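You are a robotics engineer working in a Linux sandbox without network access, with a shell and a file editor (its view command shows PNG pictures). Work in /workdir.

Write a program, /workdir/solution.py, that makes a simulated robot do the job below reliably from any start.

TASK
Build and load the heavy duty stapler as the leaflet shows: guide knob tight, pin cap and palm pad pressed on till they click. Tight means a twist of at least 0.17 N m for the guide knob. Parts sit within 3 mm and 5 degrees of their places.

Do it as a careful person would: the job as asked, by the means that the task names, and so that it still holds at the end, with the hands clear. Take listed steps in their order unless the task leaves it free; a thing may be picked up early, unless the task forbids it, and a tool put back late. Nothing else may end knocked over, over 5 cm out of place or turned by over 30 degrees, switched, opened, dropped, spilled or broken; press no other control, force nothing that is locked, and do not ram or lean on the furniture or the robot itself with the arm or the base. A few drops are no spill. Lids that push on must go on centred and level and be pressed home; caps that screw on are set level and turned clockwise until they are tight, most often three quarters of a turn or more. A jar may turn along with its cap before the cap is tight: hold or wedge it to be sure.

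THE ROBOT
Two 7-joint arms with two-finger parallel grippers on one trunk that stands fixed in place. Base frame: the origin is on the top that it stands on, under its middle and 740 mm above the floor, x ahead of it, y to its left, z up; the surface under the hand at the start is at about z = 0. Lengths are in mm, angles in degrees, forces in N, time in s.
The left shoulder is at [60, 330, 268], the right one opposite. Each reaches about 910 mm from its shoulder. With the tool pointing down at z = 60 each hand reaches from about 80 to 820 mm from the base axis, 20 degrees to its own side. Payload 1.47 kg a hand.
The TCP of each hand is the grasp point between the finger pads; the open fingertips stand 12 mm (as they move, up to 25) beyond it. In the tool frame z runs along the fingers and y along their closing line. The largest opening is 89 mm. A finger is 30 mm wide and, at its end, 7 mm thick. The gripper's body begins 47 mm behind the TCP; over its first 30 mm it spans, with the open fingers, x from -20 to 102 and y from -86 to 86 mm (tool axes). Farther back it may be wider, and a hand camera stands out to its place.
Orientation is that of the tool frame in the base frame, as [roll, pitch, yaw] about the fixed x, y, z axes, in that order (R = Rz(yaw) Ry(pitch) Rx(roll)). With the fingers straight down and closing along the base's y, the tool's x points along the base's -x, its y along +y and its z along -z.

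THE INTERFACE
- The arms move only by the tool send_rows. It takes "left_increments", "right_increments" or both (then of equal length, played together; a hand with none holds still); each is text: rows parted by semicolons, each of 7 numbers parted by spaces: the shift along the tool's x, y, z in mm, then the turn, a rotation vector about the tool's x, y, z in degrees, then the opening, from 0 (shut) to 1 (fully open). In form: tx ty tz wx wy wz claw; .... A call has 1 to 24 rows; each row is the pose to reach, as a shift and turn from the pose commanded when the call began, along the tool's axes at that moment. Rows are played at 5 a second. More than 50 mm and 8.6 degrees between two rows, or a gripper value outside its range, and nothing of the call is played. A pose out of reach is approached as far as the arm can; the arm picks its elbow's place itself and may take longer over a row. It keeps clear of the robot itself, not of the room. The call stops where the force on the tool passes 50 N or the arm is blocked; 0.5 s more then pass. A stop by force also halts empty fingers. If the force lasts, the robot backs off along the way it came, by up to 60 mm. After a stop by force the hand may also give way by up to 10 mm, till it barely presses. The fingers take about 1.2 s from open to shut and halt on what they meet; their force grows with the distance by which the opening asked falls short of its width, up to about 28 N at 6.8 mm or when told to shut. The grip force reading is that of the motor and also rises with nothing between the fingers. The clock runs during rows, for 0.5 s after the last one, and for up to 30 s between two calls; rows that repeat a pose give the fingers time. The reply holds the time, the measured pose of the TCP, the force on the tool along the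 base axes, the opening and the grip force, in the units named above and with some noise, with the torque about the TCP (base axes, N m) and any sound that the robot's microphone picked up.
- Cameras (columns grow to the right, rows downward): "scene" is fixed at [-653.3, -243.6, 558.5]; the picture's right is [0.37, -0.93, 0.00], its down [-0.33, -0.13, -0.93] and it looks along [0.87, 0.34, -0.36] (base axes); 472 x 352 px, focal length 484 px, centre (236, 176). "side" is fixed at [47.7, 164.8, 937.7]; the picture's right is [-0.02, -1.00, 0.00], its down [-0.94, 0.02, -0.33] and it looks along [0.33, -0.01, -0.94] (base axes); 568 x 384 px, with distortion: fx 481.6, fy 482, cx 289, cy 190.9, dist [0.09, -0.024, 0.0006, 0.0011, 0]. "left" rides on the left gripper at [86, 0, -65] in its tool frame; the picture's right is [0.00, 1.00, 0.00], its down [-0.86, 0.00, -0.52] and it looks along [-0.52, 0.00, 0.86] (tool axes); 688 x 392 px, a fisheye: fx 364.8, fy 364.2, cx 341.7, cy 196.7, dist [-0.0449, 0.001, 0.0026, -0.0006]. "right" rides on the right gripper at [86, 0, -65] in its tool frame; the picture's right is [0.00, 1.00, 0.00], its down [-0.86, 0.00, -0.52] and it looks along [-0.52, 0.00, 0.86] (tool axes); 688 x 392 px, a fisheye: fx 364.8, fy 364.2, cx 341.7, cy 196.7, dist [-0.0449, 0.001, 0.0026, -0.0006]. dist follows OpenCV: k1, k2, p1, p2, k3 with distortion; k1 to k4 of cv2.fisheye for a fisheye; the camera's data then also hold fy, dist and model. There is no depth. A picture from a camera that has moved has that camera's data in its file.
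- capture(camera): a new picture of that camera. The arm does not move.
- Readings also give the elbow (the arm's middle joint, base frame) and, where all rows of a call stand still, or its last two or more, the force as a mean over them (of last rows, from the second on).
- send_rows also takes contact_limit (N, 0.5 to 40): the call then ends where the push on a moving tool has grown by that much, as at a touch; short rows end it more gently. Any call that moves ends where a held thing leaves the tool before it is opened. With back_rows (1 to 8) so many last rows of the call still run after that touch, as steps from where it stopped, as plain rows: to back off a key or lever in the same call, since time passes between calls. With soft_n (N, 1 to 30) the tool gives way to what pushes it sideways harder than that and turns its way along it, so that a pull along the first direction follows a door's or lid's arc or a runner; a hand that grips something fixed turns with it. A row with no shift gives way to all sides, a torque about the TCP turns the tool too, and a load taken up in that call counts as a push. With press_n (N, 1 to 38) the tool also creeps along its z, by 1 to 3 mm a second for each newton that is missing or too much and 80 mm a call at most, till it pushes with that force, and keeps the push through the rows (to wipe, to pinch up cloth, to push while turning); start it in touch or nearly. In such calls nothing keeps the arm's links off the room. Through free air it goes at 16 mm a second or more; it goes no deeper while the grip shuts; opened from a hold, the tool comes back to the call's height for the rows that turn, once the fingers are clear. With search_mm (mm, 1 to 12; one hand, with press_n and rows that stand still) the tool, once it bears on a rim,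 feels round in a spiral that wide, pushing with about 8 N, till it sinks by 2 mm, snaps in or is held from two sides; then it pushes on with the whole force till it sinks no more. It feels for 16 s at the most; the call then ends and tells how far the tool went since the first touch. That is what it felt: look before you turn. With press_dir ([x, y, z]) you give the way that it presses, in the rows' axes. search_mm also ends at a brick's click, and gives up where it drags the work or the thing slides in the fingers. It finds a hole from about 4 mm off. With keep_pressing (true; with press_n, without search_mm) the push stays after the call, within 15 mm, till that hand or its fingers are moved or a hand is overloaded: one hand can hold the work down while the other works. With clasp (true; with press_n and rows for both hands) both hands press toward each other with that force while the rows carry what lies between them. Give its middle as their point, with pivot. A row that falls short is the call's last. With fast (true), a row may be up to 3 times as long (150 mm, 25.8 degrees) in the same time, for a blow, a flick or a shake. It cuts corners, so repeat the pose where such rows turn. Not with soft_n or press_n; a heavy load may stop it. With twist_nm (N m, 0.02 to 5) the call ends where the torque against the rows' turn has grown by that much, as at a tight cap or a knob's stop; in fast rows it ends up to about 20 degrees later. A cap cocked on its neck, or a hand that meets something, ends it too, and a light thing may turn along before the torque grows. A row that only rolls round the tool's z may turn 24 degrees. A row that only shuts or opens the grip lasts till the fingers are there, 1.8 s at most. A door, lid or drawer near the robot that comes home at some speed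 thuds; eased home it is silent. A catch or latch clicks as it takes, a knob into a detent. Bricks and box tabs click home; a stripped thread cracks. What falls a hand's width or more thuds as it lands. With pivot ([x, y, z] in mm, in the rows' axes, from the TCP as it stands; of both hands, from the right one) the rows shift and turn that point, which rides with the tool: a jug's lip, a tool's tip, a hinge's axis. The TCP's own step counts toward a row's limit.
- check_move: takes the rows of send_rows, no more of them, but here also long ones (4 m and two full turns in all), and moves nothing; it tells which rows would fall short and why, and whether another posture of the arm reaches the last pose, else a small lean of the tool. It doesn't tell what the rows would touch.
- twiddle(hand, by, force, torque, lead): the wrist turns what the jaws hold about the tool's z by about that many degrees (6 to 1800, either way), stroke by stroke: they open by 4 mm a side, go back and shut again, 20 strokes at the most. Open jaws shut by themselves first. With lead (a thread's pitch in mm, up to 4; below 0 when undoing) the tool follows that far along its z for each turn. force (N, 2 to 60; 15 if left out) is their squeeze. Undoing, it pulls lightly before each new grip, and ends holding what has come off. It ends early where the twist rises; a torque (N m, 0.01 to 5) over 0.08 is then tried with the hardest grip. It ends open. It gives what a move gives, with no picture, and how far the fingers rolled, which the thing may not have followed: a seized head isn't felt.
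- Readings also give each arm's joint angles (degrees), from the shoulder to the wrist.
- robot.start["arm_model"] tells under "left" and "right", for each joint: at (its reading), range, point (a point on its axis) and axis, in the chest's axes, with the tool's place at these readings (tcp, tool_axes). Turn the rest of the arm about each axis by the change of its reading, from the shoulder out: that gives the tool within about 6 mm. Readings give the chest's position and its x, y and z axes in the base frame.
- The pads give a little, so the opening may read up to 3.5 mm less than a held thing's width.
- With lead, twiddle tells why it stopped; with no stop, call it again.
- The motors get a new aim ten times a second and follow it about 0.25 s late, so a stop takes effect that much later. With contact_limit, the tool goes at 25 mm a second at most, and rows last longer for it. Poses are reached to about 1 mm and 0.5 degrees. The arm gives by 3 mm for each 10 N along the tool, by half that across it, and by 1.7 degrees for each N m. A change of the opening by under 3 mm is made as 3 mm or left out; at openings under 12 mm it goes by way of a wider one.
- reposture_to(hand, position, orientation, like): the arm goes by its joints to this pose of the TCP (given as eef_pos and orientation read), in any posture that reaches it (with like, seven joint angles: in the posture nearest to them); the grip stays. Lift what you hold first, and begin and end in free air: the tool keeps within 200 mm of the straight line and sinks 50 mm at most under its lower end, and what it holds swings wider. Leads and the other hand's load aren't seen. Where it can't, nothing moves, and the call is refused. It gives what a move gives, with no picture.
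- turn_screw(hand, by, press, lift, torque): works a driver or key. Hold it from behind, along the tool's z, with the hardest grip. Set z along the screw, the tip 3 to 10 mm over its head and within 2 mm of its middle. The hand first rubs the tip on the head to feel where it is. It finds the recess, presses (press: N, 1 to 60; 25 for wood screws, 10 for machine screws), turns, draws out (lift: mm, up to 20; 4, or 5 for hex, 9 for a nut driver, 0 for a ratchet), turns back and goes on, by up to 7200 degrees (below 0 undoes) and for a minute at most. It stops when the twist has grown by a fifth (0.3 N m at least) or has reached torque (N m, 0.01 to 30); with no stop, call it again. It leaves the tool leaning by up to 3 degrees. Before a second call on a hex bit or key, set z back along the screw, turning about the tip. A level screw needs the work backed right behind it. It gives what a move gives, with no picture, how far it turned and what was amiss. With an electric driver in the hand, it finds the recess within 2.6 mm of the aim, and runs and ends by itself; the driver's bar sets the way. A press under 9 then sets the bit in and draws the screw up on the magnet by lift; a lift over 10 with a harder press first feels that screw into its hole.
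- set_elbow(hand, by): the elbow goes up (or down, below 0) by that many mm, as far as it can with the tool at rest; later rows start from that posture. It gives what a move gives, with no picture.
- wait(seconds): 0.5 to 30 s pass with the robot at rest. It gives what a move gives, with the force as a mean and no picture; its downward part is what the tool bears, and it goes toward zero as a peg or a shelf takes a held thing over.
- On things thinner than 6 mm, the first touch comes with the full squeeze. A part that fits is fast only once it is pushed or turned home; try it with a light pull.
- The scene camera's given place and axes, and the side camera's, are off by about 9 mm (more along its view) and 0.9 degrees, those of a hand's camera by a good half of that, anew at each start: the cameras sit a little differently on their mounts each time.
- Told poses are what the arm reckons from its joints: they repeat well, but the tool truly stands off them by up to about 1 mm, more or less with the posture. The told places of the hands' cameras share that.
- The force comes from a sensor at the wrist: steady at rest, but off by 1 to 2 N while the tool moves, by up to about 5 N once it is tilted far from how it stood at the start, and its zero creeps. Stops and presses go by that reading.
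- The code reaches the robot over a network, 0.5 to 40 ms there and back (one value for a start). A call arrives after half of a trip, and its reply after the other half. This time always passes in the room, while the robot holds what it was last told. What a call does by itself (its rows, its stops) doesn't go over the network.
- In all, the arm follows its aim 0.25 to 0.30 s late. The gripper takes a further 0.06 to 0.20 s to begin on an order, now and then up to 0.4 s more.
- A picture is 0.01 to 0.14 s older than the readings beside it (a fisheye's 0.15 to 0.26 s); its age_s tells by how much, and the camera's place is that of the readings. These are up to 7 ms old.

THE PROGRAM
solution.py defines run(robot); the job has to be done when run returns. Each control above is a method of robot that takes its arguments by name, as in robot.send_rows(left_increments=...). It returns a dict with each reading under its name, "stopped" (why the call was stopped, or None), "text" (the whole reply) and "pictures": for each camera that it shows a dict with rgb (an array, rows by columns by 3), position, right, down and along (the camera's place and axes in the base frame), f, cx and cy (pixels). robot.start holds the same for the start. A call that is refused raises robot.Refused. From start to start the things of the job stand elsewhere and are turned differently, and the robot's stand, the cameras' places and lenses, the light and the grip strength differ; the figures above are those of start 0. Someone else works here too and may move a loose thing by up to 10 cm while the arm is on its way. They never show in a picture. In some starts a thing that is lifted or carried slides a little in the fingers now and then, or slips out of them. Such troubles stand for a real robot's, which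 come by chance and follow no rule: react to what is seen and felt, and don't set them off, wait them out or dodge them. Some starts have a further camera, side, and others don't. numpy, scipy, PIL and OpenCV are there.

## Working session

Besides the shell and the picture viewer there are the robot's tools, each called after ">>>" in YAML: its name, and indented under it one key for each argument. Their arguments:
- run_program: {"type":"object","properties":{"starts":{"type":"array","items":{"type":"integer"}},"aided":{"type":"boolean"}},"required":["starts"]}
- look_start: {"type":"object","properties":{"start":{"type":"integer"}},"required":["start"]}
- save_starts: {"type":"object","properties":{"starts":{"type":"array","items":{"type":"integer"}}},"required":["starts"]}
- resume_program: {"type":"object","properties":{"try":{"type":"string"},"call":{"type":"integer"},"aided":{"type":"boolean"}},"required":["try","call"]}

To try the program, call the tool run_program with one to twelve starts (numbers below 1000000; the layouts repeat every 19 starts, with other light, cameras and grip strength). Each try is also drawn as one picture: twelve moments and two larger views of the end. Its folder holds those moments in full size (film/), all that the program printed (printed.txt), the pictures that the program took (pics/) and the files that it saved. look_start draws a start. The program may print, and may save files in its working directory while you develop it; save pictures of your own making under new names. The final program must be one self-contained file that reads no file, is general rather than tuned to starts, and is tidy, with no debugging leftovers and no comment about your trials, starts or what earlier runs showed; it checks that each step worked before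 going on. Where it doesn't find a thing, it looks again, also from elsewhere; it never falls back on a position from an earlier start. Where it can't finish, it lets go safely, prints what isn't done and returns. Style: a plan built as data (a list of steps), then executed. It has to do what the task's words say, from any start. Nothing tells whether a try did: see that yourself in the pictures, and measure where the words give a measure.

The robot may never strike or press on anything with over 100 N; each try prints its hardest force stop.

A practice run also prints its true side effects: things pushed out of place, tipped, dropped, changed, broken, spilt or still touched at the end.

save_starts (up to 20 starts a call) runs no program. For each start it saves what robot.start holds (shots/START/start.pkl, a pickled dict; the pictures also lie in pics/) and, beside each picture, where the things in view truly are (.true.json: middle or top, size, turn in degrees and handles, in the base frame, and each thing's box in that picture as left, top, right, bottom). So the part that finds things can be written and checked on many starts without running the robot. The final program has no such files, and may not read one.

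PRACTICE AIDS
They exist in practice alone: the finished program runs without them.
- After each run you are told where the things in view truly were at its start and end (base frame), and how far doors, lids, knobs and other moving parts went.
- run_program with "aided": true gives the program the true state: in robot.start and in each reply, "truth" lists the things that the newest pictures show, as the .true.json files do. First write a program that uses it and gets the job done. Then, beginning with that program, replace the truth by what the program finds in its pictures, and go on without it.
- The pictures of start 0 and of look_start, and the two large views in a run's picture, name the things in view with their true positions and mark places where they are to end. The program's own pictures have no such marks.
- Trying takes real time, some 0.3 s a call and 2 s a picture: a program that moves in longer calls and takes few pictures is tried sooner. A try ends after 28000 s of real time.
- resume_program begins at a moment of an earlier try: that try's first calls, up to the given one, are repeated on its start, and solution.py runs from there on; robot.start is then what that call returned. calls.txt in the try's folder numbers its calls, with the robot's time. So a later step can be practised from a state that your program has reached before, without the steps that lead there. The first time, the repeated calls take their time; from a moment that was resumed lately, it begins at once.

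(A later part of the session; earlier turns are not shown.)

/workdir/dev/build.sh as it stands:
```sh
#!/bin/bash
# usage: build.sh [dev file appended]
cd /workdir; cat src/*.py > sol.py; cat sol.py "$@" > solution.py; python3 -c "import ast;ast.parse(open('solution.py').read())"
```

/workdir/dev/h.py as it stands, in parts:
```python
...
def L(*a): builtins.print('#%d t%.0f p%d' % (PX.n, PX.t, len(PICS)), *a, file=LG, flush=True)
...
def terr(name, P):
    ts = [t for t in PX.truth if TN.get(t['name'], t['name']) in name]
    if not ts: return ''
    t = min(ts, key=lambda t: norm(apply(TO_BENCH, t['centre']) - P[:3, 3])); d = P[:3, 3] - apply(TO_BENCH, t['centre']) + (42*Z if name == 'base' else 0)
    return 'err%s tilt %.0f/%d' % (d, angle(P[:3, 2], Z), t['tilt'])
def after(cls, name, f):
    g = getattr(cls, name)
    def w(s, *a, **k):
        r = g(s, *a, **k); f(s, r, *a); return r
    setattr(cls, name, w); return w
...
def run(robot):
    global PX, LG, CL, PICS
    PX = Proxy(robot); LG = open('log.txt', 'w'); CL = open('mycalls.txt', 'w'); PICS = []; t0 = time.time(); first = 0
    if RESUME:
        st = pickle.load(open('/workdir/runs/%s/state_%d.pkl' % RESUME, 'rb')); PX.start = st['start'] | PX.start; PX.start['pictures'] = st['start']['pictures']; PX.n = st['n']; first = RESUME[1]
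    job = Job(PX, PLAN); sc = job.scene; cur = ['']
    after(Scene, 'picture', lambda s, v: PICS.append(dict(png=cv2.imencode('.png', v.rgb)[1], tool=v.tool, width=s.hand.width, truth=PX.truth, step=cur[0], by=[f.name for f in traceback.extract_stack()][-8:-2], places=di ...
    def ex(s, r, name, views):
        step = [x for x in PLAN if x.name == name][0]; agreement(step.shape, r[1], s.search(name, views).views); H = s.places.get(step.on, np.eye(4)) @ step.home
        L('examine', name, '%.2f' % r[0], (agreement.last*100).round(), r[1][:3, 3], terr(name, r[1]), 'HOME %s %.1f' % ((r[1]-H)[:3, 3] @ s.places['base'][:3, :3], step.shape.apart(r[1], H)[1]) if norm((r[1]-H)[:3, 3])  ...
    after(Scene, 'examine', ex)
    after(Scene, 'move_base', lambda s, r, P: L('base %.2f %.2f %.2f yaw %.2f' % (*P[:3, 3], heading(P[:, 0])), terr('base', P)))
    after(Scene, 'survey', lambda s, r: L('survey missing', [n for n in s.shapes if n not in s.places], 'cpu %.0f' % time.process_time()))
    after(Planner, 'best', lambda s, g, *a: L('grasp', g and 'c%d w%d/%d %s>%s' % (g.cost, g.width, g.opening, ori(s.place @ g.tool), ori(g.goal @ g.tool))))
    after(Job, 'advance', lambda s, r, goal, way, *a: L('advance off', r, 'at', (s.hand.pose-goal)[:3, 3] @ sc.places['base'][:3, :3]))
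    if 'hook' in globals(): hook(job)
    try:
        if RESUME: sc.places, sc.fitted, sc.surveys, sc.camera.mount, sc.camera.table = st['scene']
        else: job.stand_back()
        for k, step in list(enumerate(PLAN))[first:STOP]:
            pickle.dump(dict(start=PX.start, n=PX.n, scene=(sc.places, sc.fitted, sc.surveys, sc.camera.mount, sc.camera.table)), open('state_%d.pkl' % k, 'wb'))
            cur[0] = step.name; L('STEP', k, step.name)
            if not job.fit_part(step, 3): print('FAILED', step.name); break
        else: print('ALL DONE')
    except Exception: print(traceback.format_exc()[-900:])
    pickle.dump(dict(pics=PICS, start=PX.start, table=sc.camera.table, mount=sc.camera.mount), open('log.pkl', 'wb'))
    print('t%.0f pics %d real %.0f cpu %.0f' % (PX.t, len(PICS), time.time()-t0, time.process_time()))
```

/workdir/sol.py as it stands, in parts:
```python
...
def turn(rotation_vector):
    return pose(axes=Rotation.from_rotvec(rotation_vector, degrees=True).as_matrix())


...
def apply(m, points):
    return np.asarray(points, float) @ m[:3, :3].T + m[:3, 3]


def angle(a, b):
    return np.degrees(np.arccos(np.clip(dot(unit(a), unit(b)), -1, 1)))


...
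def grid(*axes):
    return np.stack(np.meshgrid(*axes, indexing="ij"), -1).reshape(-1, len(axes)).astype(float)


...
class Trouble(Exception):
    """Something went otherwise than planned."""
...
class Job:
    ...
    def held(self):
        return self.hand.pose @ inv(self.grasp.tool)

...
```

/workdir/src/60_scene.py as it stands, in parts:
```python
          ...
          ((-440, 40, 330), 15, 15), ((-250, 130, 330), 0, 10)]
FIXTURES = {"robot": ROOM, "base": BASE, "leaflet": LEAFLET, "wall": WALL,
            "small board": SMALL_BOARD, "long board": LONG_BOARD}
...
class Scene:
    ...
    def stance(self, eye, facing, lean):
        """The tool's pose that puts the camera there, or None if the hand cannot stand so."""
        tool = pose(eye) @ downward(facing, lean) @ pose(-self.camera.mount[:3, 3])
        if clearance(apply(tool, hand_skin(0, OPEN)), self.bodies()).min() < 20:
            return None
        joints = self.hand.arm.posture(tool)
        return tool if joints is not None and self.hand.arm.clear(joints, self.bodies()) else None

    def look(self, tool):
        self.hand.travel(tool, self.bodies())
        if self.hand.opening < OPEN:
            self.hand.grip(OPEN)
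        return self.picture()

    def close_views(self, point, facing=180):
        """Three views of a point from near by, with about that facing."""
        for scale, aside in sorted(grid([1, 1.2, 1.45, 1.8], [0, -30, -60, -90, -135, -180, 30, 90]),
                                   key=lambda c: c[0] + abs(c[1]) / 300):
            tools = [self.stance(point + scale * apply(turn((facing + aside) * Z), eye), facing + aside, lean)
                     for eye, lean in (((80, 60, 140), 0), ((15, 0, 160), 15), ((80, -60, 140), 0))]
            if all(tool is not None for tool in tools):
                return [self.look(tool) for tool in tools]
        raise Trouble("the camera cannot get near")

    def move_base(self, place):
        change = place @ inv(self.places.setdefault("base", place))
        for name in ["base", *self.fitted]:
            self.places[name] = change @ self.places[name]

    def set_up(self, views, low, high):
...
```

```bash
cd /workdir; sed -n 85,100p runs/025_start5/mycalls.txt | cut -c1-260; echo ...; sed -n 144,165p runs/025_start5/mycalls.txt | cut -c1-260; cat dev/tools.py; cat dev/lay.txt | head -40
```

```text
106 t155 wait {'seconds': 0.5} [-479.8  199.9  256.6] f[ 0.  -0.6 -0.2] t[11.  1. -4.] w88.4 j[ 27 -12   1 129 -28  59  87]   
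107 t156 wait {'seconds': 0.5} [-479.8  200.   256.6] f[ 0.  -0.6 -0.1] t[11.  2. -4.] w88.4 j[ 27 -12   1 129 -28  59  87]   
109 t159 send_r  [-324.3  100.8  266.3] f[ 0.1 -0.4 -0.3] t[ 6.  1. -1.] w88.4 j[ 38 -38   7 144 -11  72  92]   
110 t160 wait {'seconds': 0.5} [-324.3  100.8  266.2] f[-0.1 -0.4 -0.3] t[ 6. -1. -1.] w88.4 j[ 38 -38   7 144 -11  72  92]   
112 t163 repost {'hand': 'left'} [-299.5  122.2  270.7] f[-0.2  0.2  0.5] t[-4. -4.  0.] w88.4 j[ 41 -43  -1 149   1  62  -5]   
113 t164 wait {'seconds': 0.5} [-299.5  122.2  270.8] f[-0.2  0.3  0.5] t[-4. -2.  0.] w88.4 j[ 41 -43  -1 149   1  62  -5]   
114 t165 wait {'seconds': 0.5} [-299.5  122.2  270.8] f[-0.2  0.3  0.5] t[-4. -4. -1.] w88.4 j[ 41 -43  -1 149   1  62  -5]   
116 t167 repost {'hand': 'left'} [-500.3   97.   266.7] f[-0.1  0.  -0.1] t[ 1. -2.  0.] w88.4 j[  3 -31  -1 142  12  58 -48]   
117 t168 wait {'seconds': 0.5} [-499.1   96.8  267.1] f[-0.1  0.   0.2] t[-1. -3. -1.] w88.4 j[  3 -31  -1 142  11  58 -48]   
118 t169 wait {'seconds': 0.5} [-499.1   96.8  267.1] f[-0.1 -0.   0.2] t[-1. -4. -1.] w88.4 j[  3 -31  -1 142  11  58 -48]   
120 t171 repost {'hand': 'left'} [-467.8  -24.   266.6] f[-0.1  0.4 -0.4] t[-5. -4. -2.] w88.4 j[ -13  -36   -1  142   10   85 -136]   
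121 t172 wait {'seconds': 0.5} [-467.9  -24.1  267. ] f[ 0.1  0.4 -0.2] t[-6.  1. -1.] w88.4 j[ -13  -36   -1  142   10   85 -135]   
122 t173 wait {'seconds': 0.5} [-467.9  -24.1  266.9] f[ 0.1  0.4 -0.2] t[-6.  1. -1.] w88.4 j[ -13  -36   -1  142   10   85 -135]   
124 t175 repost {'hand': 'left'} [-289.8   82.7  273.1] f[-0.2 -0.4  0.1] t[ 4. -4.  1.] w88.4 j[  35  -40   -1  144    9   78 -103]   
125 t176 wait {'seconds': 0.5} [-290.4   82.5  273. ] f[-0.3 -0.2  0. ] t[ 2. -4.  1.] w88.4 j[  35  -40   -1  144   10   78 -103]   
126 t177 wait {'seconds': 0.5} [-290.5   82.6  273. ] f[-0.3 -0.2  0. ] t[ 1. -3.  1.] w88.4 j[  35  -40   -1  144   10   78 -103]   
...
import sys; sys.path.insert(0,'/workdir'); sys.path.insert(0,'/workdir/dev')
import pickle,glob,time,re
import sol
from sol import *
from vis import save,montage,pack,load
np.set_printoptions(suppress=True,precision=2,linewidth=170)
def calviews(run):
    """views with bundle-adjusted poses"""
    C=pickle.load(open(f'/workdir/dev/cal_{run}_left.pkl','rb'))
    log=[l for l in pickle.load(open(glob.glob(f'/workdir/runs/{run}*/log.pkl')[0],'rb')) if l.get('cam','left')=='left']
    V=[]
    for c,l in zip(C,log):
        tool=pose(l['left_eef_pos'],Rotation.from_euler('xyz',l['left_orientation'],degrees=True).as_matrix())
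        V.append(View(Camera(c,tool),c['rgb'],tool,l['left_gripper_width']))
    return V
def overlay(v,items,size=240,half=None,gam=.8,centre=None):
    sh,P=items[0][:2]; px=v.project(apply(P,sh.corners)); c=(px.min(0)+px.max(0))/2 if centre is None else np.array(centre); h=half or (px.max(0)-px.min(0)).max()*.6+6
    s=size/2/h; im=cv2.warpAffine(v.rgb,np.array([[s,0,size/2-s*c[0]],[0,s,size/2-s*c[1]]]),(size,size),flags=cv2.INTER_CUBIC)
    im=(255*(im/255)**gam).astype(np.uint8)
    for k,(sh,P) in enumerate(items):
        p=sh.outline(apply(inv(P),v.eye))[0]
        for u in ((v.project(apply(P,p))-c)*s+size/2).round().astype(int):
            if 0<=u.min() and u.max()<size-1: im[u[1]:u[1]+1+(size>300),u[0]:u[0]+1+(size>300)]=[(0,255,0),(255,0,255),(0,255,255)][min(k,2)]
    return im
def parfit(make,p0,cases,spreads=(3,2,1.5,1.2,1.2,1.2),leeway=(5,5,5,10,10,10),prior=2.):
    """cases: list of [pose,views,blockers]; fits shape parameters (dict) and the poses"""
    from scipy.spatial import cKDTree
    names=list(p0); p=np.array([p0[n] for n in names],float); n=len(p); ps=p.copy(); P0=[c[0] for c in cases]
    for sp in spreads:
        S=make(**dict(zip(names,p))); D=[make(**dict(zip(names,p+.02*e))) for e in np.eye(n)]
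        N=n+6*len(cases); pr=np.r_[np.full(n,prior),np.tile(3/np.square(leeway),len(cases))]; A=np.diag(pr)
        b=pr*np.r_[ps-p,np.concatenate([step_between(c[0],q) for c,q in zip(cases,P0)])]; res=[]
        for k,(P,V,Bl) in enumerate(cases):
            for v in V:
                Q=v.tool@P if Bl=='tool' else P
                if Bl=='tool': v.blockers=[]
                m=v.match_edges(S,Q,() if Bl=='tool' else Bl,sp)
                if not m: continue
                J=np.zeros((len(m.points),N)); J[:,n+6*k:n+6*k+6]=m.jacobian(Q[:3,3])@np.kron(np.eye(2),v.tool[:3,:3] if Bl=='tool' else np.eye(3))
                for i,d in enumerate(D):
                    q=apply(Q,d.outline(apply(inv(Q),v.eye))[0]); ds,j=cKDTree(q).query(m.points)
                    J[:,i]=dot(q[j]-m.points,m.rates)/.02*(ds<.06)
                W=J.T*m.weights(sp); A+=W@J; b+=W@m.offsets; res+=list(m.offsets[m.strengths>.3])
        x=np.linalg.solve(A,b); p+=x[:n]
        for k,c in enumerate(cases): c[0]=nudged(c[0],x[n+6*k:n+6*k+6])
    sd=np.sqrt(np.diag(inv(A)))[:n]
    print(' '.join('%s=%.2f(%.2f)'%t for t in zip(names,p,sd)),'med|r| %.2f'%np.median(np.abs(res)))
    return make(**dict(zip(names,p)))
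def desc(P): return '%s yaw %.2f tilt %.2f'%(P[:3,3].round(2),heading(P[:3,0]),angle(P[:3,2],Z))
SH={'stapler base':'BASE','anvil':'ANVIL','paper guide':'GUIDE','guide knob':'KNOB','return spring':'SPRING','staple magazine':'MAGAZINE','copper staple strip':'STRIP','sprung pusher':'PUSHER','stapler lever':'LEVER','hinge pin':'PIN','pin cap':'CAP','palm pad':'PAD','stapler leaflet':'LEAFLET','small parts board':'SMALL_BOARD','long parts board':'LONG_BOARD'}
def tshape(t): return getattr(sol,SH[t['name']])
def tpose(t):
    P=TO_BENCH@pose(t['centre'])@turn(t['yaw']*Z)
    if SH[t['name']] in('BASE','LEAFLET','SMALL_BOARD','LONG_BOARD'): P[2,3]=0
    if t['name']=='hinge pin': P=P@turn(90*X)
    return P
def loadrun(d):
    L=[l for l in pickle.load(open(f'/workdir/runs/{d}/log.pkl','rb')) if l['hand']=='left']
    for l in L:
        if not l.get('bench'): l['tool']=TO_BENCH@l['tool']
    cam=Camera(L[0]['pic'],L[0]['tool']); V=[View(cam,l['pic']['rgb'],l['tool'],l['width']) for l in L]
    tr={}
    for l,v in zip(L,V):
        v.tag=l['tag']; v.truth=l['truth']
        if l['tag']=='survey':
            for t in l['truth']: tr[(t['name'],tuple(t['centre']))]=t
    return cam,V,list(tr.values())
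def wire(v,bodies,size=344,half=172,centre=(344,196)):
    c=np.array(centre,float); s=size/2/half
    im=cv2.warpAffine(v.rgb,np.array([[s,0,size/2-s*c[0]],[0,s,size/2-s*c[1]]]),(size,size),flags=cv2.INTER_CUBIC); im=(255*(im/255)**.8).astype(np.uint8)
    for sh,P in bodies:
        for so in sh.solids:
            for u in ((v.project(apply(P,np.array([r[:3] for r in so.edge_samples(2)])))-c)*s+size/2).round().astype(int):
                if 0<=u.min() and u.max()<size: im[u[1],u[0]]=(0,255,0)
    return im
def loadsv(s):
    cam,V,tr=loadrun(f'007_start{s}'); cam.mount,cam.table,W=pickle.load(open(f'/tmp/sv{s}.pkl','rb'))
    return cam,V,tr,[(getattr(sol,n),P) for n,P in W]
def ortho(v,F,axis,val,ur,vr,s=6,gam=.75):
    u=np.arange(ur[0],ur[1],1/s); w=np.arange(vr[0],vr[1],1/s)[::-1]
    U,V=np.meshgrid(u,w); W=U*0+val
    P=np.stack({'z':(U,V,W),'x':(W,U,V),'y':(U,W,V)}[axis],-1)
    im=np.mean([cv2.remap(c.rgb,c.project(apply(F,P)).astype(np.float32),None,cv2.INTER_CUBIC) for c in (v if isinstance(v,list) else [v])],0)
    im=(255*(im/255)**gam).astype(np.uint8)
    for a in range(int(np.ceil(ur[0]/5))*5,int(ur[1]),5):
        for b in range(int(np.ceil(vr[0]/5))*5,int(vr[1]),5):
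            cv2.circle(im,(int(np.argmin(abs(u-a))),int(np.argmin(abs(w-b)))),int(a%10==0 and b%10==0),(0,255,0),-1)
    for a in range(int(np.ceil(ur[0]/10))*10,int(ur[1]),10): cv2.putText(im,str(a),(int(np.argmin(abs(u-a)))-10,11),0,.38,(255,0,0),1)
    for b in range(int(np.ceil(vr[0]/10))*10,int(vr[1]),10): cv2.putText(im,str(b),(0,int(np.argmin(abs(w-b)))+4),0,.38,(255,0,0),1)
    return im
== start 0 [410.1, 482.5, 340.6] [-180.0, 0.0, -180.0] [390.4, 35.3, 353.6] [180.0, 0.0, -180.0] [0.0, 0.1, 267.9] {'scene': (352, 472, 3), 'right': (392, 688, 3), 'left': (392, 688, 3), 'side': (384, 568, 3)}
  anvil                [396.0, 464.0, 5.0] [36.0, 26.0, 10.0] -57.0 0 [0.0, 10.0] | rel [-279. -184.] 74.0 
  copper staple strip  [505.0, 416.0, 16.0] [13.0, 45.0, 20.0] -33.0 15 [0.0, 31.0] | rel [-314.  -70.] 98.0 
  copper staple strip  [516.0, 354.0, 18.0] [13.0, 45.0, 20.0] -135.0 0 [8.0, 28.0] | rel [-274.  -21.] -4.0 
  guide knob           [453.0, 162.0, 20.0] [25.0, 25.0, 24.0] 78.0 0 [8.0, 32.0] | rel [-88.  57.] -151.0 
  hinge pin            [383.0, 333.0, 24.0] [18.0, 18.0, 71.0] -45.0 90 [14.0, 34.0] | rel [-171. -108.] 86.0 
  long parts board     [223.0, 32.0, 13.0] [130.0, 280.0, 26.0] -135.0 0 [0.0, 26.0] | rel [161. -31.] -4.0 
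  palm pad             [432.0, 296.0, 16.0] [38.0, 38.0, 16.0] 84.0 0 [8.0, 24.0] | rel [-176.  -47.] -145.0 
  paper guide          [557.0, 270.0, 23.0] [80.0, 28.0, 24.0] -135.0 0 [11.0, 35.0] | rel [-238.   65.] -4.0 
  pin cap              [424.0, 222.0, 16.0] [20.0, 20.0, 16.0] -135.0 0 [8.0, 24.0] | rel [-114.   -4.] -4.0 
  return spring        [537.0, 162.0, 9.0] [19.0, 19.0, 36.0] -134.0 90 [-4.0, 21.0] | rel [-143.  121.] -3.0 
  small parts board    [460.0, 297.0, 13.0] [210.0, 230.0, 25.0] -135.0 0 [0.0, 25.0] | rel [-195.  -26.] -4.0 
  sprung pusher        [506.0, 280.0, 19.0] [13.0, 72.0, 21.0] 144.0 0 [8.0, 29.0] | rel [-212.   20.] -85.0 
  staple magazine      [243.0, 51.0, 30.0] [22.0, 270.0, 32.0] -135.0 0 [14.0, 46.0] | rel [133. -28.] -4.0 
  stapler base         [352.0, 133.0, 42.0] [72.0, 280.0, 84.0] -131.0 0 [0.0, 84.0] | rel [0. 0.] 0.0 
  stapler leaflet      [550.0, -52.0, 133.0] [420.0, 193.0, 265.0] -134.0 0 [0.0, 265.0] | rel [ 10. 271.] -3.0 
  stapler lever        [196.0, 9.0, 48.0] [33.0, 276.0, 63.0] -135.0 0 [17.0, 80.0] | rel [196. -36.] -4.0 
== start 1 [441.1, 478.2, 328.5] [-179.9, 0.0, -180.0] [458.3, 64.6, 250.5] [180.0, 0.0, 180.0] [0.1, -0.1, 267.9] {'scene': (352, 472, 3), 'right': (392, 688, 3), 'left': (392, 688, 3), 'side': (384, 568, 3)}
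  anvil                [511.0, 464.0, 5.0] [36.0, 26.0, 10.0] -98.0 0 [0.0, 10.0] | rel [-359. -130.] 40.0 
  copper staple strip  [480.0, 391.0, 18.0] [13.0, 45.0, 20.0] -65.0 0 [8.0, 28.0] | rel [-287.  -96.] 73.0 
  copper staple strip  [562.0, 368.0, 6.0] [13.0, 45.0, 20.0] -147.0 90 [0.0, 13.0] | rel [-333.  -25.] -9.0 
  guide knob           [495.0, 341.0, 20.0] [25.0, 25.0, 24.0] 111.0 0 [8.0, 32.0] | rel [-265.  -49.] -111.0 
  hinge pin            [383.0, 333.0, 24.0] [18.0, 18.0, 71.0] -45.0 90 [14.0, 34.0] | rel [-176. -118.] 93.0 
  long parts board     [223.0, 32.0, 13.0] [130.0, 280.0, 26.0] -135.0 0 [0.0, 26.0] | rel [144.  -2.] 3.0 
  palm pad             [386.0, 263.0, 16.0] [38.0, 38.0, 16.0] -135.0 0 [8.0, 24.0] | rel [-132.  -64.] 3.0 
  paper guide          [590.0, 289.0, 20.0] [80.0, 28.0, 24.0] -10.0 15 [0.0, 41.0] | rel [-301.   53.] 128.0 
  pin cap              [448.0, 239.0, 16.0] [20.0, 20.0, 16.0] -108.0 0 [8.0, 24.0] | rel [-162.   -5.] 30.0 
  return spring        [537.0, 239.0, 26.0] [19.0, 19.0, 36.0] -167.0 0 [8.0, 44.0] | rel [-228.   55.] -29.0 
  small parts board    [460.0, 297.0, 13.0] [210.0, 230.0, 25.0] -135.0 0 [0.0, 25.0] | rel [-210.  -40.] 3.0 
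  sprung pusher        [457.0, 176.0, 18.0] [13.0, 72.0, 21.0] 165.0 2 [7.0, 30.0] | rel [-126.   48.] -57.0 
  staple magazine      [243.0, 51.0, 30.0] [22.0, 270.0, 32.0] -135.0 0 [14.0, 46.0] | rel [116.  -2.] 3.0 
  stapler base         [331.0, 127.0, 42.0] [72.0, 280.0, 84.0] -138.0 0 [0.0, 84.0] | rel [0. 0.] 0.0 
  stapler leaflet      [505.0, -81.0, 133.0] [420.0, 193.0, 265.0] -139.0 0 [0.0, 265.0] | rel [ 10. 271.] -1.0 
  stapler lever        [196.0, 9.0, 48.0] [33.0, 276.0, 63.0] -135.0 0 [17.0, 80.0] | rel [179.  -3.] 3.0 
== start 2 [357.2, 531.3, 336.3] [-180.0, 0.0, 179.9] [463.3, 9.7, 329.2] [-179.9, 0.1, -180.0] [0.1, 0.0, 268.0] {'scene': (352, 472, 3), 'right': (392, 688, 3), 'left': (392, 688, 3), 'side': (384, 568, 3)}
  anvil                [424.0, 430.0, 12.0] [36.0, 26.0, 10.0] 124.0 21 [0.0, 24.0] | rel [-290. -130.] -106.0 
  copper staple strip  [482.0, 320.0, 18.0] [13.0, 45.0, 20.0] -135.0 0 [8.0, 28.0] | rel [-243.  -15.] -5.0 
  copper staple strip  [556.0, 343.0, 18.0] [13.0, 45.0, 20.0] -43.0 0 [8.0, 28.0] | rel [-309.   27.] 87.0 
  guide knob           [437.0, 153.0, 11.0] [25.0, 25.0, 24.0] 172.0 68 [-9.0, 31.0] | rel [-86.  58.] -58.0 
  hinge pin            [383.0, 333.0, 24.0] [18.0, 18.0, 71.0] -45.0 90 [14.0, 34.0] | rel [-190.  -99.] 85.0 
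```

```bash
cd /workdir; cat > dev/calls.sh <<'E'
#!/bin/bash
# calls.sh RUN FROM TO
awk -v a=$2 -v b=$3 '$1>=a && $1<=b' /workdir/runs/$1*/mycalls.txt | sed "s/  */ /g; s/{'seconds': 0\.[56]}//; s/'contact_limit'/cl/; s/{'hand': 'left'}//; s/\[ /[/g; s/\. /  /g; s/  */ /g" | cut -c1-${4:-200}
E
chmod +x dev/calls.sh; dev/calls.sh 025 89 100; dev/calls.sh 025 144 165; ls runs/025_start5/ runs/025_start5/pics | head -40
```

```text
90 t134 send_r [-682.1 27 74.8] f[0 0.1 0.3] t[-1 1 1.] w40.0 j[-18 12 1 130 0 38 28] 
91 t137 send_r [-687.7 -41.8 62 ] f[0 0.1 0 ] t[-1 1 1.] w40.0 j[-20 10 -5 135 1 34 44] 
92 t138 wait [-687.6 -41.7 61.9] f[0 0.2 0.1] t[-1 0 1.] w40.0 j[-20 10 -5 135 1 34 44] 
94 t140 send_r {cl: 5} [-687.2 -41.2 26.9] f[-0.1 -0.1 -0.3] t[3 -3 1.] w40.0 j[-20 16 -5 136 2 29 44] 
95 t142 send_r [-687.6 -41.7 26.9] f[0 0 -0.1] t[1 -3 1.] w26.0 j[-20 16 -5 136 3 29 43] 
96 t144 send_r {cl: 9} [-687.7 -42.1 46.6] f[0.2 -0.1 -0.6] t[2 2 0.] w26.0 j[-20 12 -5 136 2 32 43] 
97 t145 send_r [-680 -34 82.9] f[-0.6 0.1 0.1] t[1 -9 1.] w0.0 j[-19 6 -5 136 1 37 45] stopped in row 3 (left hand): the held thing left the tool; 
98 t146 send_r [-679.9 -34.3 82.9] f[-0.5 -0.2 -0.1] t[4 -7 0.] w6.0 j[-19 6 -5 136 1 37 45] 
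99 t147 send_r [-679.4 -34.4 112.5] f[0.1 -0.1 -0.1] t[4 -0 0.] w6.0 j[-19 3 -5 135 1 42 45] 
100 t149 repost [-531.2 30.5 261.9] f[-0.2 -0.5 0.1] t[9 -4 -2.] w6.0 j[3 -39 1 150 -17 57 57] 
145 t209 send_r [-682.5 27.6 77.9] f[0.1 -0.3 -0.2] t[6 1 1.] w40.0 j[-17 12 0 130 0 38 28] 
146 t212 send_r [-687.4 -41 61.9] f[0.4 -0.2 0.1] t[4 6 1.] w40.0 j[-19 10 -6 135 2 35 43] 
147 t213 wait [-687.4 -41 61.9] f[0.4 -0.2 0.2] t[4 6 1.] w40.0 j[-19 10 -6 135 2 35 43] 
149 t215 send_r {cl: 5} [-686.7 -40.9 26.3] f[0.2 -0.3 -0 ] t[2 2 1.] w40.0 j[-19 16 -6 136 3 29 43] 
150 t216 send_r [-686.7 -40.9 26.3] f[0.1 -0.2 0 ] t[5 1 1.] w26.0 j[-19 16 -6 136 3 29 43] 
151 t218 send_r {cl: 9} [-686.5 -41.1 46.6] f[0 0.1 -0.5] t[2 1 1.] w26.0 j[-19 12 -6 135 2 32 43] 
152 t224 send_r [-350.4 27.3 79.1] f[-0.1 -0.1 -0.7] t[1 -1 1.] w26.0 j[14 -36 16 174 15 41 57] 
153 t225 send_r [-350.5 28.1 67.4] f[-0.1 0.1 -0.7] t[-1 1 1.] w26.0 j[14 -32 17 175 15 37 57] 
154 t226 wait [-350.6 28.1 67.5] f[0.1 0.1 -0.6] t[-1 4 1.] w26.0 j[14 -32 17 175 15 37 57] 
156 t227 wait [-350.6 28.1 67.5] f[0.1 0.1 -0.7] t[1 2 1.] w26.0 j[14 -32 17 175 15 37 57] 
157 t230 send_r {cl: 4} [-350.9 28.8 44.4] f[0.3 -0.1 -0.4] t[3 3 1.] w26.0 j[14 -25 18 176 16 29 56] 
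158 t232 send_r [-350.9 28.8 44.4] f[0.3 -0.2 0.1] t[4 5 1.] w31.7 j[14 -25 18 176 16 29 56] 
159 t233 send_r [-350.1 28.6 84.5] f[0.2 -0.3 -0.1] t[4 1 0.] w31.7 j[14 -37 16 174 15 42 56] 
160 t235 send_r [-350 28.6 84.3] f[0 -0.2 -0.3] t[3 1 0.] w37.7 j[14 -37 16 174 15 42 56] 
161 t236 send_r [-349.8 28.4 114.2] f[0 0.1 0.3] t[-4 1 1.] w37.7 j[14 -43 15 172 14 51 56] 
162 t238 send_r [-349.8 28.4 114.1] f[-0 0.3 0.3] t[-2 -1 0.] w43.7 j[14 -43 15 172 14 51 56] 
163 t239 send_r [-350.2 28.8 144 ] f[0.2 0.1 0.2] t[-5 4 0.] w43.7 j[13 -48 14 168 12 59 56] 
runs/025_start5/:
calls.txt
film
film.png
log.pkl
log.txt
mycalls.txt
pics
printed.txt
solution.py
state_0.pkl

runs/025_start5/pics:
000_left.json
000_left.png
000_right.json
000_right.png
000_scene.json
000_scene.png
000_side.json
000_side.png
006_left.json
006_left.png
011_left.json
011_left.png
015_left.json
015_left.png
020_left.json
020_left.png
025_left.json
025_left.png
030_left.json
030_left.png
034_left.json
034_left.png
039_left.json
039_left.png
046_left.json
046_left.png
050_left.json
```

```bash
cd /workdir; grep -n "left the tool" runs/025_start5/calls.txt | cut -c1-400; python3 - <<'E'
import re
p='src/60_scene.py'; s=open(p).read()
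a=s.index('    def close_views('); b=s.index('    def move_base')
s=s[:a]+'''    def close_views(self, point, facing=180):
        """Three views of a point from near by and from different sides, with about that facing."""
        eyes, tools = [], []
        for scale, aside in sorted(grid([1, 1.2, 1.45, 1.8], [0, -30, -60, -90, -135, -180, 30, 90]),
                                   key=lambda c: c[0] + abs(c[1]) / 300):
            for eye, lean in CLOSE_UPS:
                eye = scale * apply(turn((facing + aside) * Z), eye)
                tool = self.stance(point + eye, facing + aside, lean) if all(angle(eye, e) > 24 for e in eyes) else None
                if tool is not None:
                    eyes, tools = eyes + [eye], tools + [tool]
                    if len(tools) == 3:
                        return [self.look(tool) for tool in tools]
        raise Trouble("the camera cannot get near")

'''+s[b:]
s=s.replace('''FIXTURES = {''','''# Places of the camera as seen from a thing that it looks at, each with the tool's lean.
CLOSE_UPS = [((80, 60, 140), 0), ((15, 0, 160), 15), ((80, -60, 140), 0), ((125, 0, 115), -20)]
FIXTURES = {''')
open(p,'w').write(s)
p='dev/h.py'; s=open(p).read()
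s=s.replace("    if 'hook' in globals()","    after(Job, 'look_at_load', lambda s, r, step: L('load', terr(step.name, s.held()), 'w%.1f' % s.hand.width))\n    if 'hook' in globals()")
open(p,'w').write(s)
E
bash dev/build.sh dev/h.py
```

```text
(no output)
```

>>> run_program:
  starts: [5,16]
  aided: true

```text
start 5: the program ran to its end; ended at 309 s after 192 calls; force stops 0; side effects: none; picture: runs/026_start5/film.png
truly, at the start (base frame, mm): stapler base middle [349.0, 133.0, 42.0], turned -140.0 degrees; anvil middle [457.0, 515.0, 5.0], turned -110.0 degrees; paper guide middle [557.0, 270.0, 23.0], turned -135.0 degrees; return spring middle [530.0, 318.0, 26.0], turned -67.0 degrees; staple magazine middle [243.0, 51.0, 30.0], turned -135.0 degrees; copper staple strip middle [503.0, 383.0, 18.0], turned 124.0 degrees; copper staple strip middle [482.0, 320.0, 18.0], turned -135.0 degrees; sprung pusher middle [445.0, 283.0, 19.0], turned -135.0 degrees; stapler lever middle [196.0, 9.0, 48.0], turned -135.0 degrees; hinge pin middle [383.0, 333.0, 24.0], turned -45.0 degrees; guide knob middle [467.0, 180.0, 20.0], turned -135.0 degrees; pin cap middle [424.0, 222.0, 16.0], turned -135.0 degrees; palm pad middle [377.0, 243.0, 16.0], turned 109.0 degrees; stapler leaflet middle [507.0, -84.0, 133.0], turned -132.0 degrees; small parts board middle [460.0, 297.0, 13.0], turned -135.0 degrees; long parts board middle [223.0, 32.0, 13.0], turned -135.0 degrees
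truly, at the end (base frame, mm): stapler base middle [349.0, 133.0, 42.0], turned -140.0 degrees; anvil middle [457.0, 515.0, 5.0], turned -110.0 degrees; paper guide middle [557.0, 270.0, 23.0], turned -135.0 degrees; return spring middle [530.0, 318.0, 26.0], turned -67.0 degrees; staple magazine middle [243.0, 51.0, 30.0], turned -135.0 degrees; copper staple strip middle [503.0, 383.0, 18.0], turned 124.0 degrees; copper staple strip middle [482.0, 320.0, 18.0], turned -135.0 degrees; sprung pusher middle [445.0, 283.0, 19.0], turned -135.0 degrees; stapler lever middle [196.0, 9.0, 48.0], turned -135.0 degrees; hinge pin middle [383.0, 333.0, 24.0], turned -45.0 degrees; guide knob middle [467.0, 180.0, 20.0], turned -135.0 degrees; pin cap middle [424.0, 222.0, 16.0], turned -135.0 degrees; palm pad middle [377.0, 243.0, 16.0], turned 109.0 degrees; stapler leaflet middle [506.0, -87.0, 133.0], turned -132.0 degrees; long parts board middle [223.0, 32.0, 13.0], turned -135.0 degrees; small parts board middle [460.0, 297.0, 13.0], turned -135.0 degrees
#86 anvil: there is no free way for the hand
#157 anvil: the fingers met something
#190 anvil: reposture_to was refused: it found no way there; nothing moved
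#192 FAILED anvil
#192 t309 pics 39 real 708 cpu 437

start 16: the program ran to its end; ended at 424 s after 242 calls; force stops 0; side effects: none; picture: runs/026_start16/film.png
truly, at the start (base frame, mm): stapler base middle [336.0, 128.0, 42.0], turned -132.0 degrees; anvil middle [458.0, 500.0, 5.0], turned -26.0 degrees; paper guide middle [550.0, 257.0, 23.0], turned -131.0 degrees; return spring middle [437.0, 319.0, 26.0], turned 57.0 degrees; staple magazine middle [243.0, 51.0, 30.0], turned -135.0 degrees; copper staple strip middle [466.0, 275.0, 18.0], turned 155.0 degrees; copper staple strip middle [526.0, 292.0, 18.0], turned -37.0 degrees; sprung pusher middle [469.0, 376.0, 19.0], turned 149.0 degrees; stapler lever middle [196.0, 9.0, 48.0], turned -135.0 degrees; hinge pin middle [372.0, 306.0, 24.0], turned -41.0 degrees; guide knob middle [467.0, 160.0, 20.0], turned -131.0 degrees; pin cap middle [422.0, 199.0, 16.0], turned -131.0 degrees; palm pad middle [380.0, 237.0, 16.0], turned -131.0 degrees; stapler leaflet middle [542.0, -44.0, 133.0], turned -135.0 degrees; small parts board middle [451.0, 276.0, 13.0], turned -131.0 degrees; long parts board middle [223.0, 32.0, 13.0], turned -135.0 degrees
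truly, at the end (base frame, mm): stapler base middle [336.0, 128.0, 42.0], turned -132.0 degrees; anvil middle [458.0, 500.0, 5.0], turned -26.0 degrees; paper guide middle [550.0, 257.0, 23.0], turned -131.0 degrees; return spring middle [437.0, 319.0, 26.0], turned 57.0 degrees; staple magazine middle [243.0, 51.0, 30.0], turned -135.0 degrees; copper staple strip middle [466.0, 275.0, 18.0], turned 155.0 degrees; copper staple strip middle [526.0, 292.0, 18.0], turned -37.0 degrees; sprung pusher middle [469.0, 376.0, 19.0], turned 149.0 degrees; stapler lever middle [196.0, 9.0, 48.0], turned -135.0 degrees; hinge pin middle [372.0, 306.0, 24.0], turned -41.0 degrees; guide knob middle [467.0, 160.0, 20.0], turned -131.0 degrees; pin cap middle [422.0, 199.0, 16.0], turned -131.0 degrees; palm pad middle [380.0, 237.0, 16.0], turned -131.0 degrees; long parts board middle [223.0, 32.0, 13.0], turned -135.0 degrees; stapler leaflet middle [542.0, -44.0, 133.0], turned -135.0 degrees; small parts board middle [451.0, 276.0, 13.0], turned -131.0 degrees
#108 anvil: reposture_to was refused: it found no way there; nothing moved
#193 anvil: reposture_to was refused: it found no way there; nothing moved
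#240 anvil: it is no longer where it was
#242 FAILED anvil
#242 t424 pics 57 real 1528 cpu 1158
```

```bash
cd /workdir; cat runs/026_start5/log.txt runs/026_start16/log.txt | cut -c1-150; uptime; nproc
```

```text
#1 t2 p0 STEP 0 anvil
#29 t30 p7 base -341.56 153.39 -18.04 yaw -4.33 err[ -0.7   0.7 -18. ] tilt 1/0
#70 t106 p16 base -341.95 153.68 -16.93 yaw -4.17 err[ -1.1   0.9 -16.9] tilt 1/0
#70 t106 p16 survey missing ['pin cap'] cpu 231
#85 t127 p19 examine anvil 0.38 [13. 64. 12.] [-510.3  410.4   17.2] err[177.  451.4  12.2] tilt 90/0 
#85 t127 p19 grasp None
#85 t127 p19 grasp c205 w36/50 f185 l-30>f90 l-18
#86 t134 p19 PRINT anvil: there is no free way for the hand
#104 t157 p22 examine anvil 0.02 [21. 49. 52.] [-503.8  407.    14. ] err[183.5 448.    9. ] tilt 90/0 
#132 t190 p29 base -341.68 153.79 -17.52 yaw -4.13 err[ -0.9   1.1 -17.5] tilt 1/0
#132 t190 p29 survey missing ['rear strip', 'pin cap'] cpu 427
#149 t245 p32 examine anvil 0.42 [15. 58. 11.] [-504.5  368.5   18.6] err[182.8 409.5  13.6] tilt 90/0 
#149 t245 p32 grasp None
#149 t245 p32 grasp c232 w36/50 f183 l-40>f225 l-28
#157 t264 p33 PRINT anvil: the fingers met something
#178 t293 p36 examine anvil 0.28 [ 6. 42. 11.] [-504.2  367.7   23.3] err[183.1 408.7  18.3] tilt 90/0 
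#190 t307 p39 PRINT anvil: reposture_to was refused: it found no way there; nothing moved
#192 t309 p39 PRINT FAILED anvil
#192 t309 p39 PRINT t309 pics 39 real 708 cpu 437
#1 t2 p0 STEP 0 anvil
#29 t30 p7 base -329.27 146.72 -25.19 yaw 2.69 err[ -1.2  -0.4 -25.2] tilt 2/0
#69 t102 p16 base -329.35 146.37 -28.54 yaw 2.57 err[ -1.3  -0.7 -28.5] tilt 1/0
#69 t102 p16 survey missing ['anvil', 'pin cap'] cpu 247
#96 t132 p23 base -328.66 147.38 -30.40 yaw 2.63 err[ -0.6   0.3 -30.4] tilt 1/0
#96 t132 p23 survey missing ['anvil', 'hinge pin', 'pin cap'] cpu 469
#108 t176 p26 PRINT anvil: reposture_to was refused: it found no way there; nothing moved
#138 t208 p33 base -328.64 146.85 -29.05 yaw 2.67 err[ -0.5  -0.2 -29.1] tilt 1/0
#138 t208 p33 survey missing ['rear strip', 'hinge pin', 'pin cap'] cpu 707
#154 t255 p36 examine anvil 0.27 [12. 41.  6.] [-678.9  -33.4    2.2] err[-1.5 -3.7 -2.8] tilt 0/0 
#181 t286 p43 base -328.61 147.59 -30.62 yaw 2.70 err[ -0.5   0.5 -30.6] tilt 1/0
#181 t286 p43 survey missing ['anvil', 'front strip', 'rear strip', 'hinge pin', 'pin cap'] cpu 904
#193 t329 p46 PRINT anvil: reposture_to was refused: it found no way there; nothing moved
#223 t362 p53 base -328.60 147.00 -30.68 yaw 2.63 err[ -0.5  -0.1 -30.7] tilt 1/0
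#223 t362 p53 survey missing ['rear strip', 'hinge pin', 'pin cap'] cpu 1151
#233 t407 p56 examine anvil 0.60 [36. 78. 16.] [-209.6  200.5   22.3] err[467.8 230.2  17.3] tilt 68/0 
#233 t407 p56 grasp None
#233 t407 p56 grasp c97 w36/50 f177 l48>f134 l-8
#240 t422 p57 PRINT anvil: it is no longer where it was
#242 t424 p57 PRINT FAILED anvil
#242 t424 p57 PRINT t424 pics 57 real 1528 cpu 1158
 10:34:20 up  2:27,  0 users,  load average: 0.58, 0.81, 0.95
2
```

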